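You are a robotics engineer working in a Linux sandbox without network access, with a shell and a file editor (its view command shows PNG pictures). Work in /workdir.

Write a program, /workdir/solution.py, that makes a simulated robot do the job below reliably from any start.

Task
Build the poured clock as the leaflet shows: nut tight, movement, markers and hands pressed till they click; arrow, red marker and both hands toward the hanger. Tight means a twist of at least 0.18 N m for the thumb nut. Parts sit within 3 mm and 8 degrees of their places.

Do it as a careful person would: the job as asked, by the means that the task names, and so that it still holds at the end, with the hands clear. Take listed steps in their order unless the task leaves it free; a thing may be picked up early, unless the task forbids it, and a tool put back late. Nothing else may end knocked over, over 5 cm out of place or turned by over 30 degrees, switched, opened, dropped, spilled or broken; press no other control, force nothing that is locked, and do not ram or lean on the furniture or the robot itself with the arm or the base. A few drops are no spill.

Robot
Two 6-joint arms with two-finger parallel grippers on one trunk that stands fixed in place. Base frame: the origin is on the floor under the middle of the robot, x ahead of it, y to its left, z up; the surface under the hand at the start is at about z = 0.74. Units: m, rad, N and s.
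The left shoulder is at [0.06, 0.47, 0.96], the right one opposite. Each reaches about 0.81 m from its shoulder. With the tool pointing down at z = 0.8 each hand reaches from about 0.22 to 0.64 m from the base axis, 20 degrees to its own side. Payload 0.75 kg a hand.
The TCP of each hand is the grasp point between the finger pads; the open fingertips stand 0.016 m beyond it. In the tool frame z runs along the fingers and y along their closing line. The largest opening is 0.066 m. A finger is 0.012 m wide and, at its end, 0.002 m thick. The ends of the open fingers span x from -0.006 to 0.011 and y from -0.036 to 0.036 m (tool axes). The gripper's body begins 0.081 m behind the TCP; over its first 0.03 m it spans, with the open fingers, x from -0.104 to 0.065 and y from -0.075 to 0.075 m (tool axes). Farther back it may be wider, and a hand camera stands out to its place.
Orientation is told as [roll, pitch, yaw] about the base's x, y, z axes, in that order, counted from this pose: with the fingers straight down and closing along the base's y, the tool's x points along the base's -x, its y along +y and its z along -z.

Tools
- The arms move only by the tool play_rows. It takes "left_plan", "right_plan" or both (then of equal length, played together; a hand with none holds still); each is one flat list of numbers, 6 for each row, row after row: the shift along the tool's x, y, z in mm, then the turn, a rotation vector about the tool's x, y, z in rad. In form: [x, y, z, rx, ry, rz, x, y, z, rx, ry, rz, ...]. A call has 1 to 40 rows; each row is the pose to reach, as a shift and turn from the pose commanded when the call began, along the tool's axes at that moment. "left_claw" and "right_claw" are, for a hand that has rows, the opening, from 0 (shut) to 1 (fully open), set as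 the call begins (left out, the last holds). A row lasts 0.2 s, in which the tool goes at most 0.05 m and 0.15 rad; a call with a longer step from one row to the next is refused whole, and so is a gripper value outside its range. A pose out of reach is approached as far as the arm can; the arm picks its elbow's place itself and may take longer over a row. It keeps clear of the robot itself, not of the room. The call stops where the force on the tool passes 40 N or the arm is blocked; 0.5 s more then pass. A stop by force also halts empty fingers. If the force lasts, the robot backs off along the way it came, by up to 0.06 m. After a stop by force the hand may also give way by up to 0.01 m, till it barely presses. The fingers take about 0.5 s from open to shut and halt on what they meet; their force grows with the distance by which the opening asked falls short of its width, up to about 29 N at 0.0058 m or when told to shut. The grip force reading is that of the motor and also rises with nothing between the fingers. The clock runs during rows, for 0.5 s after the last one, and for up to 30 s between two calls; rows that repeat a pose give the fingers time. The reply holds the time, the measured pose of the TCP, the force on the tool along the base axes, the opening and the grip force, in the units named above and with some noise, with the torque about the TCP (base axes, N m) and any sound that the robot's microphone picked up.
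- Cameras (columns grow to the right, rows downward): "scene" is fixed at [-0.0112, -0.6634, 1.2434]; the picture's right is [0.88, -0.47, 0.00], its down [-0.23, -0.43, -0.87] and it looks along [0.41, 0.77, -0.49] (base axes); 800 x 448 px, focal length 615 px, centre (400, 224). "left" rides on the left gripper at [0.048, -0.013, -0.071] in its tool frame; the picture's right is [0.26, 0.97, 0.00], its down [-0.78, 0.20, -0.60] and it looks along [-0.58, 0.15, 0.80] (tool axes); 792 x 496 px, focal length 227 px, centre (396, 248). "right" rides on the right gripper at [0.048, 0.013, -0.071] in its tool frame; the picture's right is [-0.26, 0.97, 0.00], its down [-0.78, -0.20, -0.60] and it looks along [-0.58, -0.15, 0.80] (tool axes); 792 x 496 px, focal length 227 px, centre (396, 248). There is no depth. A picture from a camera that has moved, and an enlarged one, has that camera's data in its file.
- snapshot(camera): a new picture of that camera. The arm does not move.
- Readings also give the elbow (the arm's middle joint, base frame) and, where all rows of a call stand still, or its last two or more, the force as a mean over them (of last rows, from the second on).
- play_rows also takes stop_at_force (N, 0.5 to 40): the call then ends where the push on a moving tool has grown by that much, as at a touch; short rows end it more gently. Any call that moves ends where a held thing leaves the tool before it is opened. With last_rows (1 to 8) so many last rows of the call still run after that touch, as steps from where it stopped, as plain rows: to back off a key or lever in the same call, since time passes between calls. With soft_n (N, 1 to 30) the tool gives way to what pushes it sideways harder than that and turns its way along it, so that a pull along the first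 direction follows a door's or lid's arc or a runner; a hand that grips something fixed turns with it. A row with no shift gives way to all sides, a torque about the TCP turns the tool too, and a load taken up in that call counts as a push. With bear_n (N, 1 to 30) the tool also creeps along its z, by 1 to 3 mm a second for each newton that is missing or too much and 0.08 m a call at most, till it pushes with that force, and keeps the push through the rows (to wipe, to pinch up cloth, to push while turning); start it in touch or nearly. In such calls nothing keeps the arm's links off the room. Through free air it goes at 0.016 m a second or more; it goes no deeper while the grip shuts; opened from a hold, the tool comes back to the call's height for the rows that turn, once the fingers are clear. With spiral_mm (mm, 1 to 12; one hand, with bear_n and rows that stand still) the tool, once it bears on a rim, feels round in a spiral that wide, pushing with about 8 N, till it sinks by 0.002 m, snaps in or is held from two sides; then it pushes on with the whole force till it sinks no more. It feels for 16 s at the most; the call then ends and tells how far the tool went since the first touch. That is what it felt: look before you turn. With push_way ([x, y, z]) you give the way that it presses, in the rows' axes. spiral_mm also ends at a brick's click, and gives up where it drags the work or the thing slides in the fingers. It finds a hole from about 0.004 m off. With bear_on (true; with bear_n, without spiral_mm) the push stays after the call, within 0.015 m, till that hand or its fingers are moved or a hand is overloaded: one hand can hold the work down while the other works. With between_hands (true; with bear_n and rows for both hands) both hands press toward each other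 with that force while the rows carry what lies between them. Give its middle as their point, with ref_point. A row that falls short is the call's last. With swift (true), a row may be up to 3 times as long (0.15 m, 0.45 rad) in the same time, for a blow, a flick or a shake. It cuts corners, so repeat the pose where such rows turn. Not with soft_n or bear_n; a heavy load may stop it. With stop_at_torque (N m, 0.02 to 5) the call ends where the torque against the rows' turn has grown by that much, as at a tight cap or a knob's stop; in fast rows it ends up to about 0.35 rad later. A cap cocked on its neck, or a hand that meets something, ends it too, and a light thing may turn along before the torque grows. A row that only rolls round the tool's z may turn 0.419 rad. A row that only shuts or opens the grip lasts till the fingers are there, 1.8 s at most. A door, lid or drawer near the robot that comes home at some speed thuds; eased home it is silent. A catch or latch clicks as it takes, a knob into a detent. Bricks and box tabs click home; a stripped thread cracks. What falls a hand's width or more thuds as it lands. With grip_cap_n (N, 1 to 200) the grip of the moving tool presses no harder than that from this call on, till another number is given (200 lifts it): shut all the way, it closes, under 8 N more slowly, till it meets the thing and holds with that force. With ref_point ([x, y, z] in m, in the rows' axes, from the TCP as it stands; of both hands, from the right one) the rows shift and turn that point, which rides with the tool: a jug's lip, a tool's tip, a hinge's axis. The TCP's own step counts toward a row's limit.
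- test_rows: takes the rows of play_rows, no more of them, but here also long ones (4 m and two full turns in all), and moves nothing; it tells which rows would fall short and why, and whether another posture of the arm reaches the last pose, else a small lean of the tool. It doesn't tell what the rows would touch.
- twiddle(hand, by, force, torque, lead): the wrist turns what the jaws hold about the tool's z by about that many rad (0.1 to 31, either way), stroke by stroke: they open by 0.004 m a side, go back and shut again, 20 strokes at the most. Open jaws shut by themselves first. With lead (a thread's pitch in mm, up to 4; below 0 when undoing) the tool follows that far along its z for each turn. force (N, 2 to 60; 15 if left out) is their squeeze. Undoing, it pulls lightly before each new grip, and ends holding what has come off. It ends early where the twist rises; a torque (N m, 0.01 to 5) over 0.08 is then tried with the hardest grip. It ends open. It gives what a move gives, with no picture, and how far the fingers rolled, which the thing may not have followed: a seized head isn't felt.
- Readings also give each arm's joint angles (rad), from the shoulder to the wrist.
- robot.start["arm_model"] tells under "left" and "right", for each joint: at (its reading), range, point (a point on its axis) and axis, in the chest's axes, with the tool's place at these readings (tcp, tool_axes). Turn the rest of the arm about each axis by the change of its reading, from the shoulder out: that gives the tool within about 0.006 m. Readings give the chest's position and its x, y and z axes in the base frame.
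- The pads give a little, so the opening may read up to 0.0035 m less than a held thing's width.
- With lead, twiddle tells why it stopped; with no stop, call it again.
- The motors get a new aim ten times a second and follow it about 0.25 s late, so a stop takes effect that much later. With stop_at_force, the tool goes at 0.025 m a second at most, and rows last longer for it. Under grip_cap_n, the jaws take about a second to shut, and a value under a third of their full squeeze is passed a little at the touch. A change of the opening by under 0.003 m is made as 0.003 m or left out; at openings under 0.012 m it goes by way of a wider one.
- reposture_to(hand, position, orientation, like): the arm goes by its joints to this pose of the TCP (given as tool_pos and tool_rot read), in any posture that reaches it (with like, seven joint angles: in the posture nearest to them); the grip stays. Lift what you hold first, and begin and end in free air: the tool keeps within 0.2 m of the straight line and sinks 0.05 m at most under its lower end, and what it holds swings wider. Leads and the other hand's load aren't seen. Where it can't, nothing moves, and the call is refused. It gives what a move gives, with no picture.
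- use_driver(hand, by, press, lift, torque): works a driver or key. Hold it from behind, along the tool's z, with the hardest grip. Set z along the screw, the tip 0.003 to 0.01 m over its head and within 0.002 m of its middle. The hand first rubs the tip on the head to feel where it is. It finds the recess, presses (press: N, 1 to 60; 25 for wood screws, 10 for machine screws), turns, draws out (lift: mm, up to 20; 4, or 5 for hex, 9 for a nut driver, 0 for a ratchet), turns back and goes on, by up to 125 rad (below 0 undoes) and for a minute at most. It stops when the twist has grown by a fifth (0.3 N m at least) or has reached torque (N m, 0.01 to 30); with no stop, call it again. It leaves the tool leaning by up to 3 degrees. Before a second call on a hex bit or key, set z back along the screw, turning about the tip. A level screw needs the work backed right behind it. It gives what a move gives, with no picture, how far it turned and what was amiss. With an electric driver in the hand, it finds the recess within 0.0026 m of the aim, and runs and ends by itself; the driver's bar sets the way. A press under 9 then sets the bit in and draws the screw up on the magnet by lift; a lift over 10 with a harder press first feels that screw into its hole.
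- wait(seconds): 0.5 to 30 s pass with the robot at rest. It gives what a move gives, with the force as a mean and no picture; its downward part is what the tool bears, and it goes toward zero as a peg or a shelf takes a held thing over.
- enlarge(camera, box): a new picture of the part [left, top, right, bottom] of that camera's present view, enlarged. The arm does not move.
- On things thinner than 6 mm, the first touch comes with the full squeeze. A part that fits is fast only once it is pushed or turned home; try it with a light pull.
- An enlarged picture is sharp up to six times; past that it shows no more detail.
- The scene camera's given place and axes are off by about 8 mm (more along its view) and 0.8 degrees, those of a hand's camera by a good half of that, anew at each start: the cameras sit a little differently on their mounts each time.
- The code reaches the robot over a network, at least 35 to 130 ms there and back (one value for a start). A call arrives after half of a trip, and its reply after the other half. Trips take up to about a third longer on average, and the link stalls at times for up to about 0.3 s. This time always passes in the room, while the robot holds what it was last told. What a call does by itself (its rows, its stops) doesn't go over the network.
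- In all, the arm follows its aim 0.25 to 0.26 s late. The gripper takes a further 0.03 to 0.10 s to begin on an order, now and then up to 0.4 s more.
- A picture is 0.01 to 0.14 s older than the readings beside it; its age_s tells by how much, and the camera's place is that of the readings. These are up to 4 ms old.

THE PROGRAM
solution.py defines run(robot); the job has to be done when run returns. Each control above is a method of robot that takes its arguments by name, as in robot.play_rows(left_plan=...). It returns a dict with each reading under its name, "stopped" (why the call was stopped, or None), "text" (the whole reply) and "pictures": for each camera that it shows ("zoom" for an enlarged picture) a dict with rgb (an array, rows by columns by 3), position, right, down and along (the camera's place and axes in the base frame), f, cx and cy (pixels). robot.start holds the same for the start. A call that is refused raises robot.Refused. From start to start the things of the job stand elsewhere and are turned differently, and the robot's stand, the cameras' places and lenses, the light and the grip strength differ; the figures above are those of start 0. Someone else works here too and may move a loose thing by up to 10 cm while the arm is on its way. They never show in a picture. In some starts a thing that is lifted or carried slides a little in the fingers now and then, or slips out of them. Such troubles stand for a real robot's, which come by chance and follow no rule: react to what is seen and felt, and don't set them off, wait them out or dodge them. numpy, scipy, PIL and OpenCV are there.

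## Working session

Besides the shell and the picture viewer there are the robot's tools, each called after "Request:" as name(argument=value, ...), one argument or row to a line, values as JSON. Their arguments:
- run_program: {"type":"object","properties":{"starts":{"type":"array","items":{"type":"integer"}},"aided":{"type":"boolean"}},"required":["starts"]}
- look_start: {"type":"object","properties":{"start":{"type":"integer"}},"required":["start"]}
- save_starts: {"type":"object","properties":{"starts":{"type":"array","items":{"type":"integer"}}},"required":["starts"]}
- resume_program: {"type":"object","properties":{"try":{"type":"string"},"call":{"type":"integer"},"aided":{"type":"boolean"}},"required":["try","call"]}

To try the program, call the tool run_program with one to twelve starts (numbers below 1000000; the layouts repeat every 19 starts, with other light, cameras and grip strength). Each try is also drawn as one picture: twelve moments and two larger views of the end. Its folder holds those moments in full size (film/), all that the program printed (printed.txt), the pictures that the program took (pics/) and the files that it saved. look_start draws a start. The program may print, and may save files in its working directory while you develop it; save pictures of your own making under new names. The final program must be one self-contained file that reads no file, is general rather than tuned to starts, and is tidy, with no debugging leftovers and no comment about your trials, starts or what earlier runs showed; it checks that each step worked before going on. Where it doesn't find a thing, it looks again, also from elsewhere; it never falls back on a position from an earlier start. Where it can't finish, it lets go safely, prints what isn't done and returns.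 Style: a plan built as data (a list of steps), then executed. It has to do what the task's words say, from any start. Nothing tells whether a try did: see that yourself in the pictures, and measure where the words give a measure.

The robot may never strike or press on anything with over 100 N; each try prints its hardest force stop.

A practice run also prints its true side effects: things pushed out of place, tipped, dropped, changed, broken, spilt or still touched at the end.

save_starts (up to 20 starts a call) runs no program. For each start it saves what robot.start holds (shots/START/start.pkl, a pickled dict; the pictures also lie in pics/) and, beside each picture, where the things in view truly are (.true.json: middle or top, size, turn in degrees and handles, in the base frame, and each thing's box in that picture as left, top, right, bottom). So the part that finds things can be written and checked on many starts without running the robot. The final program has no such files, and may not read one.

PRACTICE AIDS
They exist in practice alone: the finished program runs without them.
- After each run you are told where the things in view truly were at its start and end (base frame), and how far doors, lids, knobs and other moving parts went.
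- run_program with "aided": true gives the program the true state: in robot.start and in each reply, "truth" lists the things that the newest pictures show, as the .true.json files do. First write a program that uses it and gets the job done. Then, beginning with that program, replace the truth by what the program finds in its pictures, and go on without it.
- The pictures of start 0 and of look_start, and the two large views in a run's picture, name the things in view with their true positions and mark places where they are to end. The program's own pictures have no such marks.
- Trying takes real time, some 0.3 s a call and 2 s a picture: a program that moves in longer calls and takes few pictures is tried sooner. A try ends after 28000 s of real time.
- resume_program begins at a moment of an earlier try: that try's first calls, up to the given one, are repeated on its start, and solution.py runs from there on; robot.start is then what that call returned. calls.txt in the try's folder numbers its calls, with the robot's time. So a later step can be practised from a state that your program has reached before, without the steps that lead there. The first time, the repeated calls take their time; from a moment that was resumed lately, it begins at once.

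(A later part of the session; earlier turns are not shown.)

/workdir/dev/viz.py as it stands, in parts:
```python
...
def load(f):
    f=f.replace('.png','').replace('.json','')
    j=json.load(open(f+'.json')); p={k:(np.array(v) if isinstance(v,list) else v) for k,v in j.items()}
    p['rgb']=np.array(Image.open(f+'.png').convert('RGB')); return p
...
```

View /workdir/pics/m.png

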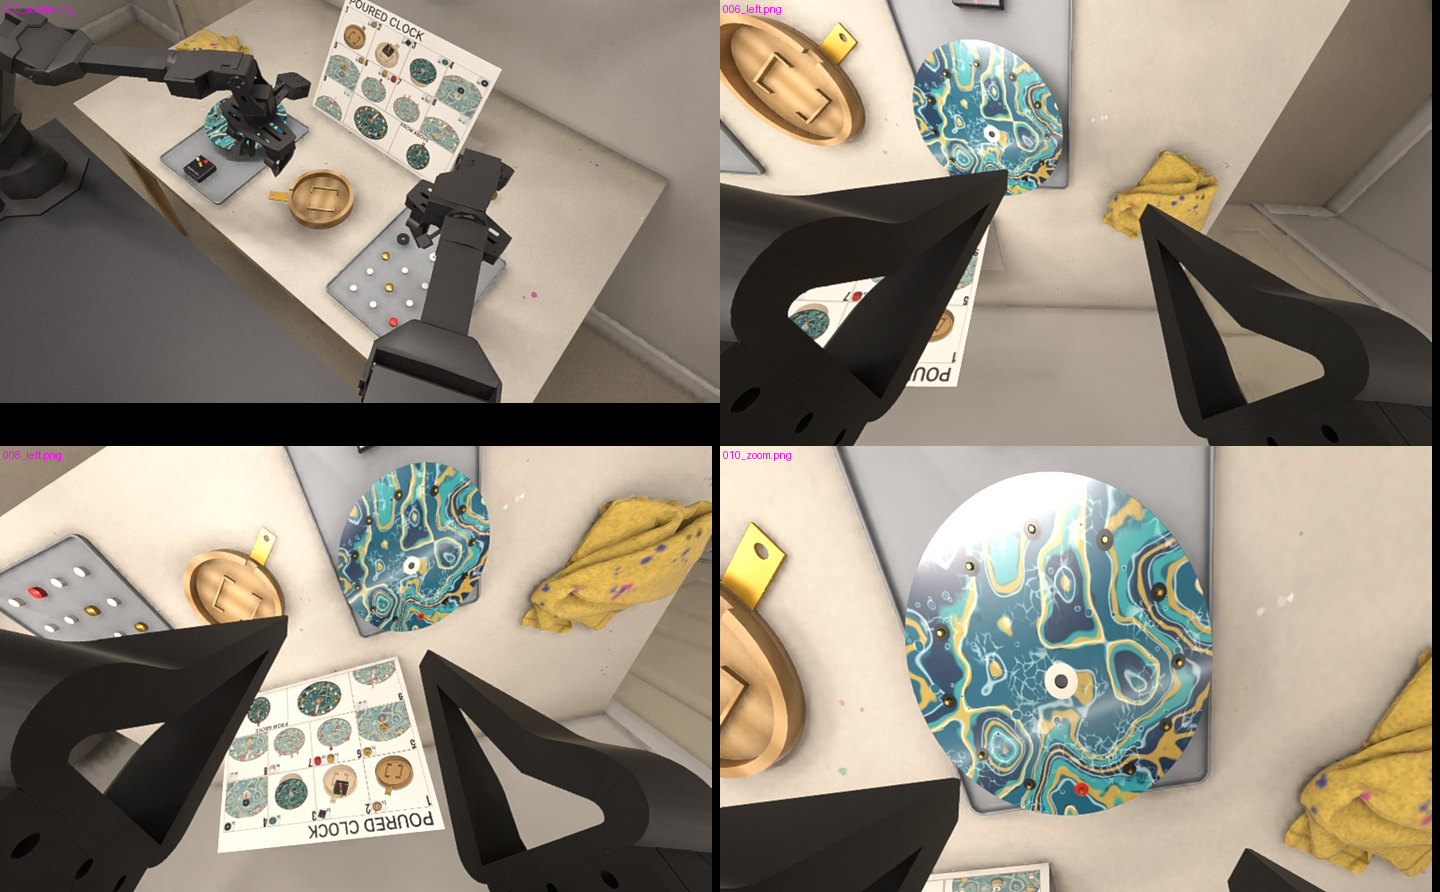

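View /workdir/runs/029_start8/film.png

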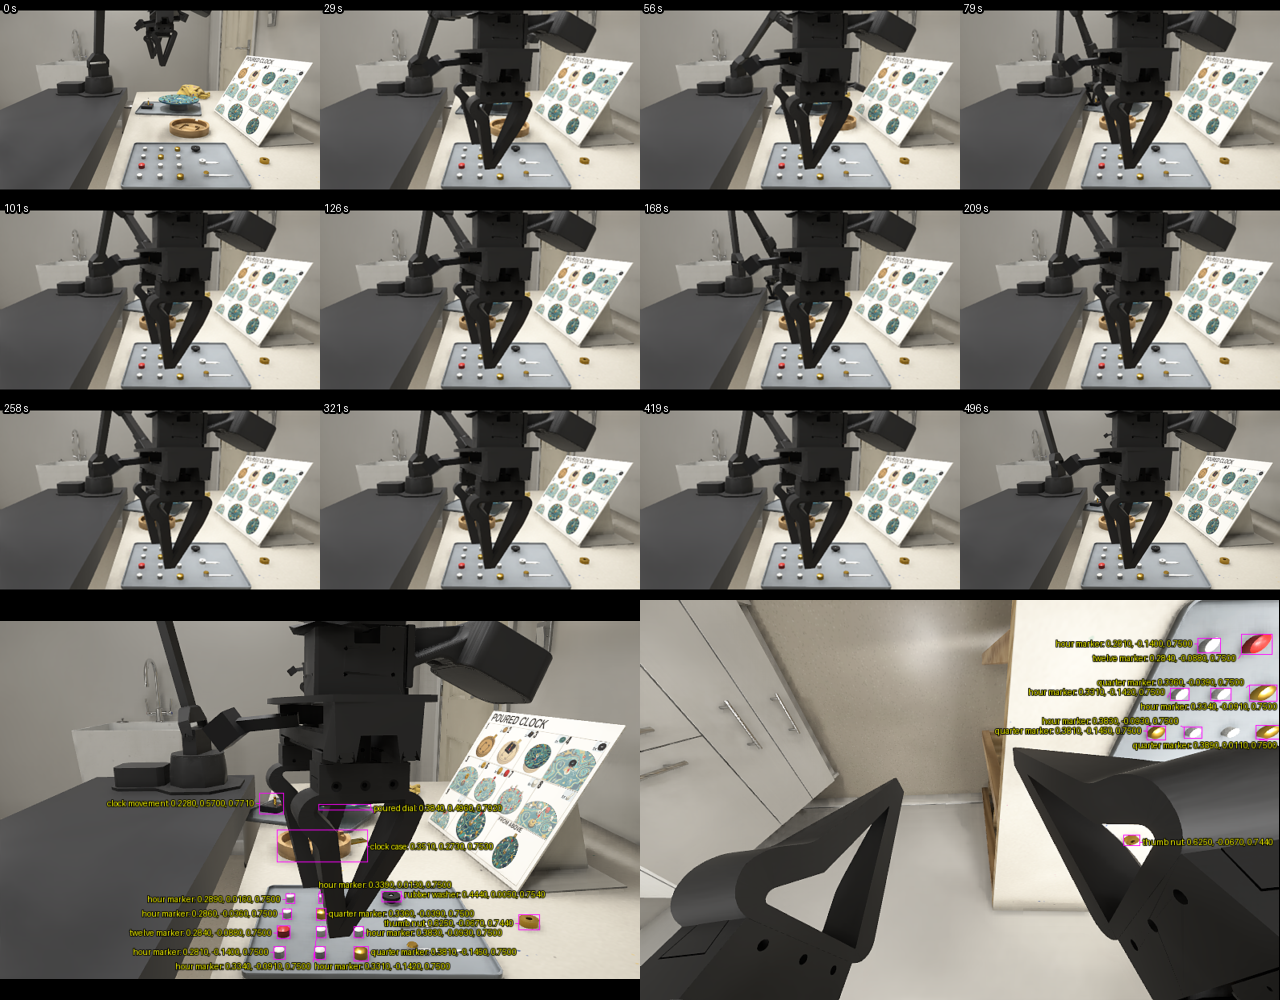

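```bash
cd /workdir && ls -la --time-style=full-iso runs/029_start1 runs/029_start8 | head -24; ls -la --time-style=full-iso runs/029_start1/pics | sed -n 4,12p;  ls -la --time-style=full-iso runs/029_start8/pics | sed -n 4,12p; nproc; python3 - <<'E'
import pickle
L=pickle.load(open('runs/029_start8/log.pkl','rb'))
for n,name,a,r in L[:60]:
    t={x['name']:(x['centre'][:2],x['yaw']) for x in r.get('truth',[]) or []}
    print(n,name,r.get('clock'),r.get('left_tool_pos'),r.get('left_force'),{k:v for k,v in t.items() if 'dial' in k or 'case' in k or 'move' in k})
E
```

```text
runs/029_start1:
total 1560
drwxr-xr-x  4 agent agent    4096 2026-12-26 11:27:45.290839606 +0000 .
drwxr-xr-x 33 agent agent    4096 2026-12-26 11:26:06.686835447 +0000 ..
-rw-r--r--  1 agent agent     920 1970-01-01 00:00:00.000000000 +0000 calls.txt
drwxr-xr-x  2 agent agent    4096 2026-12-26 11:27:45.282839606 +0000 film
-rw-r--r--  1 agent agent 1283799 1970-01-01 00:00:00.000000000 +0000 film.png
-rw-r--r--  1 agent agent   21038 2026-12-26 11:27:36.086480666 +0000 follow.pkl
-rw-r--r--  1 agent agent  170894 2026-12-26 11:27:36.085266375 +0000 log.pkl
drwxr-xr-x  2 agent agent    4096 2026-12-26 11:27:32.800778455 +0000 pics
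-rw-r--r--  1 agent agent    1123 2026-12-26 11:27:36.086480666 +0000 printed.txt
-rw-r--r--  1 agent agent   89073 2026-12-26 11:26:06.297945874 +0000 solution.py

runs/029_start8:
total 19140
drwxr-xr-x  4 agent agent    4096 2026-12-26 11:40:38.082872201 +0000 .
drwxr-xr-x 33 agent agent    4096 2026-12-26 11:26:06.686835447 +0000 ..
-rw-r--r--  1 agent agent   11329 1970-01-01 00:00:00.000000000 +0000 calls.txt
-rw-r--r--  1 agent agent 5812059 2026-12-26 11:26:42.633593973 +0000 ck_0015.pkl
-rw-r--r--  1 agent agent 5812323 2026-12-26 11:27:46.131636760 +0000 ck_0050.pkl
drwxr-xr-x  2 agent agent    4096 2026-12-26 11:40:38.038872200 +0000 film
-rw-r--r--  1 agent agent 1303087 1970-01-01 00:00:00.000000000 +0000 film.png
-rw-r--r--  1 agent agent  266919 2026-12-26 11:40:11.706871089 +0000 follow.pkl
-rw-r--r--  1 agent agent 2116252 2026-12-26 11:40:11.698871089 +0000 log.pkl
-rw-r--r-- 1 agent agent    195 1970-01-01 00:00:00.000000000 +0000 000_left.json
-rw-r--r-- 1 agent agent 512216 1970-01-01 00:00:00.000000000 +0000 000_left.png
-rw-r--r-- 1 agent agent    201 1970-01-01 00:00:00.000000000 +0000 000_right.json
-rw-r--r-- 1 agent agent 473259 1970-01-01 00:00:00.000000000 +0000 000_right.png
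-rw-r--r-- 1 agent agent    198 1970-01-01 00:00:00.000000000 +0000 000_scene.json
-rw-r--r-- 1 agent agent 503239 1970-01-01 00:00:00.000000000 +0000 000_scene.png
-rw-r--r-- 1 agent agent    198 1970-01-01 00:00:00.000000000 +0000 006_left.json
-rw-r--r-- 1 agent agent 493683 1970-01-01 00:00:00.000000000 +0000 006_left.png
-rw-r--r-- 1 agent agent    198 1970-01-01 00:00:00.000000000 +0000 008_left.json
-rw-r--r-- 1 agent agent    196 1970-01-01 00:00:00.000000000 +0000 000_left.json
-rw-r--r-- 1 agent agent 491920 1970-01-01 00:00:00.000000000 +0000 000_left.png
-rw-r--r-- 1 agent agent    196 1970-01-01 00:00:00.000000000 +0000 000_right.json
-rw-r--r-- 1 agent agent 626493 1970-01-01 00:00:00.000000000 +0000 000_right.png
-rw-r--r-- 1 agent agent    197 1970-01-01 00:00:00.000000000 +0000 000_scene.json
-rw-r--r-- 1 agent agent 440827 1970-01-01 00:00:00.000000000 +0000 000_scene.png
-rw-r--r-- 1 agent agent    198 1970-01-01 00:00:00.000000000 +0000 006_left.json
-rw-r--r-- 1 agent agent 509906 1970-01-01 00:00:00.000000000 +0000 006_left.png
-rw-r--r-- 1 agent agent    199 1970-01-01 00:00:00.000000000 +0000 008_zoom.json
2
1 reposture_to 1.1 [0.3193, 0.1536, 1.036] [1.7, -1.1, 1.0] {'clock case': ([0.464, 0.209], -33.0), 'poured dial': ([0.442, 0.489], -99.0), 'clock movement': ([0.285, 0.514], -99.0)}
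2 play_rows 3.7 [0.3193, 0.1536, 1.0359] [1.6, -0.7, 0.2] {'clock case': ([0.464, 0.209], -33.0), 'poured dial': ([0.442, 0.489], -99.0), 'clock movement': ([0.285, 0.514], -99.0)}
3 reposture_to 4.5 [0.3188, 0.1542, 1.036] [-2.4, 4.7, -2.6] {'clock case': ([0.464, 0.209], -33.0), 'poured dial': ([0.442, 0.489], -99.0), 'clock movement': ([0.285, 0.514], -99.0)}
4 play_rows 6.9 [0.4515, 0.4111, 1.0278] [-7.5, 0.3, -2.6] {'clock case': ([0.464, 0.209], -33.0), 'poured dial': ([0.442, 0.489], -99.0), 'clock movement': ([0.285, 0.514], -99.0)}
5 snapshot None None None {'clock case': ([0.464, 0.209], -33.0), 'poured dial': ([0.442, 0.489], -99.0), 'clock movement': ([0.285, 0.514], -99.0)}
6 play_rows 8.5 [0.4271, 0.4886, 1.0309] [7.8, 0.1, 1.9] {'clock case': ([0.464, 0.209], -33.0), 'poured dial': ([0.442, 0.489], -99.0), 'clock movement': ([0.285, 0.514], -99.0)}
7 enlarge None None None {'clock case': ([0.464, 0.209], -33.0), 'poured dial': ([0.442, 0.489], -99.0), 'clock movement': ([0.285, 0.514], -99.0)}
8 play_rows 10.4 [0.4625, 0.5008, 0.8886] [1.0, -1.4, 2.0] {'clock case': ([0.464, 0.209], -33.0), 'poured dial': ([0.442, 0.489], -99.0), 'clock movement': ([0.285, 0.514], -99.0)}
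9 snapshot None None None {'clock case': ([0.464, 0.209], -33.0), 'poured dial': ([0.442, 0.489], -99.0), 'clock movement': ([0.285, 0.514], -99.0)}
10 play_rows 14.4 [0.4298, 0.5092, 0.8912] [5.5, 0.3, -2.1] {'clock case': ([0.464, 0.209], -33.0), 'poured dial': ([0.442, 0.489], -99.0), 'clock movement': ([0.285, 0.514], -99.0)}
11 snapshot None None None {'clock case': ([0.464, 0.209], -33.0), 'poured dial': ([0.442, 0.489], -99.0), 'clock movement': ([0.285, 0.514], -99.0)}
12 play_rows 20.9 [0.4547, 0.4687, 0.8893] [-4.8, 0.5, 0.2] {'clock case': ([0.464, 0.209], -33.0), 'poured dial': ([0.442, 0.489], -99.0), 'clock movement': ([0.285, 0.514], -99.0)}
13 snapshot None None None {'clock case': ([0.464, 0.209], -33.0), 'poured dial': ([0.442, 0.489], -99.0), 'clock movement': ([0.285, 0.514], -99.0)}
14 play_rows 25.3 [0.394, 0.5004, 0.914] [5.9, 1.2, -1.0] {'clock case': ([0.464, 0.209], -33.0), 'poured dial': ([0.442, 0.489], -99.0), 'clock movement': ([0.285, 0.514], -99.0)}
15 enlarge None None None {'clock case': ([0.464, 0.209], -33.0), 'poured dial': ([0.442, 0.489], -99.0), 'clock movement': ([0.285, 0.514], -99.0)}
16 play_rows 28.8 [0.4209, 0.0979, 0.9718] [-8.5, 8.1, -2.3] {'clock case': ([0.464, 0.209], -33.0), 'poured dial': ([0.442, 0.489], -99.0), 'clock movement': ([0.285, 0.514], -99.0)}
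17 snapshot None None None {'clock case': ([0.464, 0.209], -33.0), 'poured dial': ([0.442, 0.489], -99.0), 'clock movement': ([0.285, 0.514], -99.0)}
18 play_rows 30.3 [0.4593, 0.1985, 0.989] [9.7, -6.9, 1.1] {'clock case': ([0.464, 0.209], -33.0), 'poured dial': ([0.442, 0.489], -99.0), 'clock movement': ([0.285, 0.514], -99.0)}
19 enlarge None None None {'clock case': ([0.464, 0.209], -33.0), 'poured dial': ([0.442, 0.489], -99.0), 'clock movement': ([0.285, 0.514], -99.0)}
20 play_rows 32.3 [0.3627, 0.199, 0.9983] [7.5, -5.3, 0.8] {'clock case': ([0.464, 0.209], -33.0), 'poured dial': ([0.442, 0.489], -99.0), 'clock movement': ([0.285, 0.514], -99.0)}
21 snapshot None None None {'clock case': ([0.464, 0.209], -33.0), 'poured dial': ([0.442, 0.489], -99.0), 'clock movement': ([0.285, 0.514], -99.0)}
22 play_rows 34.6 [0.4571, 0.2604, 0.8453] [0.7, -1.4, 2.0] {'clock case': ([0.464, 0.209], -33.0), 'poured dial': ([0.442, 0.489], -99.0), 'clock movement': ([0.285, 0.514], -99.0)}
23 enlarge None None None {'clock case': ([0.468, 0.216], -33.0), 'poured dial': ([0.442, 0.489], -99.0), 'clock movement': ([0.285, 0.514], -99.0)}
24 play_rows 36.2 [0.4594, 0.2636, 0.7913] [1.6, -1.0, 3.0] {'clock case': ([0.509, 0.276], -35.0), 'poured dial': ([0.442, 0.489], -99.0), 'clock movement': ([0.285, 0.514], -99.0)}
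25 play_rows 37.2 [0.4621, 0.2629, 0.7721] [-8.7, 2.9, 9.1] {'clock case': ([0.509, 0.276], -35.0), 'poured dial': ([0.442, 0.489], -99.0), 'clock movement': ([0.285, 0.514], -99.0)}
26 play_rows 38.0 [0.4629, 0.2627, 0.772] [-7.5, 3.5, 11.6] {'clock case': ([0.509, 0.276], -35.0), 'poured dial': ([0.442, 0.489], -99.0), 'clock movement': ([0.285, 0.514], -99.0)}
27 play_rows 38.8 [0.463, 0.2626, 0.7719] [-6.3, 3.6, 14.0] {'clock case': ([0.509, 0.276], -35.0), 'poured dial': ([0.442, 0.489], -99.0), 'clock movement': ([0.285, 0.514], -99.0)}
28 play_rows 39.6 [0.4631, 0.2626, 0.7718] [-2.9, 1.6, 16.9] {'clock case': ([0.509, 0.276], -35.0), 'poured dial': ([0.442, 0.489], -99.0), 'clock movement': ([0.285, 0.514], -99.0)}
29 play_rows 40.4 [0.4632, 0.2625, 0.7718] [-5.9, 4.3, 19.5] {'clock case': ([0.509, 0.276], -35.0), 'poured dial': ([0.442, 0.489], -99.0), 'clock movement': ([0.285, 0.514], -99.0)}
30 play_rows 41.2 [0.4632, 0.2625, 0.7717] [-5.9, 3.3, 21.0] {'clock case': ([0.509, 0.276], -35.0), 'poured dial': ([0.442, 0.489], -99.0), 'clock movement': ([0.285, 0.514], -99.0)}
31 play_rows 42.2 [0.4639, 0.262, 0.7717] [-2.5, 1.5, 20.6] {'clock case': ([0.509, 0.275], -36.0), 'poured dial': ([0.442, 0.489], -99.0), 'clock movement': ([0.285, 0.514], -99.0)}
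32 play_rows 43.2 [0.4638, 0.2586, 0.7716] [-2.7, 0.0, 19.6] {'clock case': ([0.51, 0.278], -36.0), 'poured dial': ([0.442, 0.489], -99.0), 'clock movement': ([0.285, 0.514], -99.0)}
33 play_rows 44.0 [0.4636, 0.2567, 0.7717] [-1.8, -0.2, 18.6] {'clock case': ([0.509, 0.279], -36.0), 'poured dial': ([0.442, 0.489], -99.0), 'clock movement': ([0.285, 0.514], -99.0)}
34 play_rows 45.6 [0.4631, 0.2559, 0.8601] [-0.1, 0.1, -4.5] {'clock case': ([0.509, 0.28], -36.0), 'poured dial': ([0.442, 0.489], -99.0), 'clock movement': ([0.285, 0.514], -99.0)}
35 play_rows 47.4 [0.4584, 0.201, 0.974] [-8.3, 5.4, -2.3] {'clock case': ([0.509, 0.28], -36.0), 'poured dial': ([0.442, 0.489], -99.0), 'clock movement': ([0.285, 0.514], -99.0)}
36 snapshot None None None {'clock case': ([0.509, 0.28], -36.0), 'poured dial': ([0.442, 0.489], -99.0), 'clock movement': ([0.285, 0.514], -99.0)}
37 play_rows 48.9 [0.5008, 0.2718, 0.9861] [-9.5, 4.6, -2.1] {'clock case': ([0.509, 0.28], -36.0), 'poured dial': ([0.442, 0.489], -99.0), 'clock movement': ([0.285, 0.514], -99.0)}
38 enlarge None None None {'clock case': ([0.509, 0.28], -36.0), 'poured dial': ([0.442, 0.489], -99.0), 'clock movement': ([0.285, 0.514], -99.0)}
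39 play_rows 50.7 [0.3652, 0.2714, 0.9981] [6.5, -2.1, 1.7] {'clock case': ([0.509, 0.28], -36.0), 'poured dial': ([0.442, 0.489], -99.0), 'clock movement': ([0.285, 0.514], -99.0)}
40 snapshot None None None {'clock case': ([0.509, 0.28], -36.0), 'poured dial': ([0.442, 0.489], -99.0), 'clock movement': ([0.285, 0.514], -99.0)}
41 play_rows 53.2 [0.5074, 0.3308, 0.8448] [1.4, -1.2, 2.3] {'clock case': ([0.509, 0.28], -36.0), 'poured dial': ([0.442, 0.489], -99.0), 'clock movement': ([0.285, 0.514], -99.0)}
42 enlarge None None None {'clock case': ([0.509, 0.28], -36.0), 'poured dial': ([0.442, 0.489], -99.0), 'clock movement': ([0.285, 0.514], -99.0)}
43 play_rows 54.8 [0.5057, 0.3316, 0.7902] [1.6, 0.0, 2.6] {'clock case': ([0.509, 0.28], -36.0), 'poured dial': ([0.442, 0.489], -99.0), 'clock movement': ([0.285, 0.514], -99.0)}
44 play_rows 55.8 [0.5058, 0.3314, 0.7683] [0.8, -0.1, 2.1] {'clock case': ([0.509, 0.28], -36.0), 'poured dial': ([0.442, 0.489], -99.0), 'clock movement': ([0.285, 0.514], -99.0)}
45 play_rows 56.8 [0.5057, 0.3309, 0.7679] [-0.1, 0.4, 3.9] {'clock case': ([0.509, 0.28], -36.0), 'poured dial': ([0.442, 0.489], -99.0), 'clock movement': ([0.285, 0.514], -99.0)}
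46 play_rows 60.4 [0.3743, 0.3175, 0.7683] [6.0, -1.8, -6.1] {'clock case': ([0.354, 0.271], -64.0), 'poured dial': ([0.362, 0.509], -115.0), 'clock movement': ([0.219, 0.577], -116.0)}
47 play_rows 61.4 [0.3732, 0.3176, 0.7682] [6.4, -1.3, -3.8] {'clock case': ([0.354, 0.271], -64.0), 'poured dial': ([0.362, 0.509], -115.0), 'clock movement': ([0.219, 0.577], -116.0)}
48 play_rows 62.4 [0.3743, 0.3167, 0.8044] [-0.7, -0.8, -5.0] {'clock case': ([0.354, 0.271], -64.0), 'poured dial': ([0.362, 0.509], -115.0), 'clock movement': ([0.219, 0.577], -116.0)}
49 play_rows 64.2 [0.3415, 0.2629, 0.916] [0.7, 1.2, -4.5] {'clock case': ([0.354, 0.271], -64.0), 'poured dial': ([0.362, 0.509], -115.0), 'clock movement': ([0.219, 0.577], -116.0)}
50 enlarge None None None {'clock case': ([0.354, 0.271], -64.0), 'poured dial': ([0.362, 0.509], -115.0), 'clock movement': ([0.219, 0.577], -116.0)}
51 play_rows 66.6 [0.281, 0.5008, 0.9813] [0.9, -0.5, -3.5] {'clock case': ([0.354, 0.271], -64.0), 'poured dial': ([0.362, 0.509], -115.0), 'clock movement': ([0.219, 0.577], -116.0)}
52 snapshot None None None {'clock case': ([0.354, 0.271], -64.0), 'poured dial': ([0.362, 0.509], -115.0), 'clock movement': ([0.219, 0.577], -116.0)}
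53 play_rows 69.2 [0.1428, 0.6359, 0.8951] [0.6, -0.7, 3.3] {'clock case': ([0.354, 0.271], -64.0), 'poured dial': ([0.362, 0.509], -115.0), 'clock movement': ([0.219, 0.577], -116.0)}
54 enlarge None None None {'clock case': ([0.354, 0.271], -64.0), 'poured dial': ([0.362, 0.509], -115.0), 'clock movement': ([0.219, 0.577], -116.0)}
55 play_rows 71.0 [0.2289, 0.6008, 0.896] [-4.5, -2.5, -0.7] {'clock case': ([0.354, 0.271], -64.0), 'poured dial': ([0.362, 0.509], -115.0), 'clock movement': ([0.219, 0.577], -116.0)}
56 enlarge None None None {'clock case': ([0.354, 0.271], -64.0), 'poured dial': ([0.362, 0.509], -115.0), 'clock movement': ([0.219, 0.577], -116.0)}
57 play_rows 74.1 [0.2218, 0.5757, 0.8267] [0.7, 1.1, 3.0] {'clock case': ([0.354, 0.271], -64.0), 'poured dial': ([0.362, 0.509], -115.0), 'clock movement': ([0.219, 0.577], -116.0)}
58 enlarge None None None {'clock case': ([0.354, 0.271], -64.0), 'poured dial': ([0.362, 0.509], -115.0), 'clock movement': ([0.219, 0.577], -116.0)}
59 play_rows 75.3 [0.2207, 0.5768, 0.7931] [1.3, -0.2, 2.4] {'clock case': ([0.354, 0.271], -64.0), 'poured dial': ([0.362, 0.509], -115.0), 'clock movement': ([0.219, 0.577], -116.0)}
60 play_rows 76.1 [0.2222, 0.5774, 0.7888] [-1.2, -2.9, 2.5] {'clock case': ([0.354, 0.271], -64.0), 'poured dial': ([0.362, 0.509], -115.0), 'clock movement': ([0.219, 0.577], -116.0)}
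```

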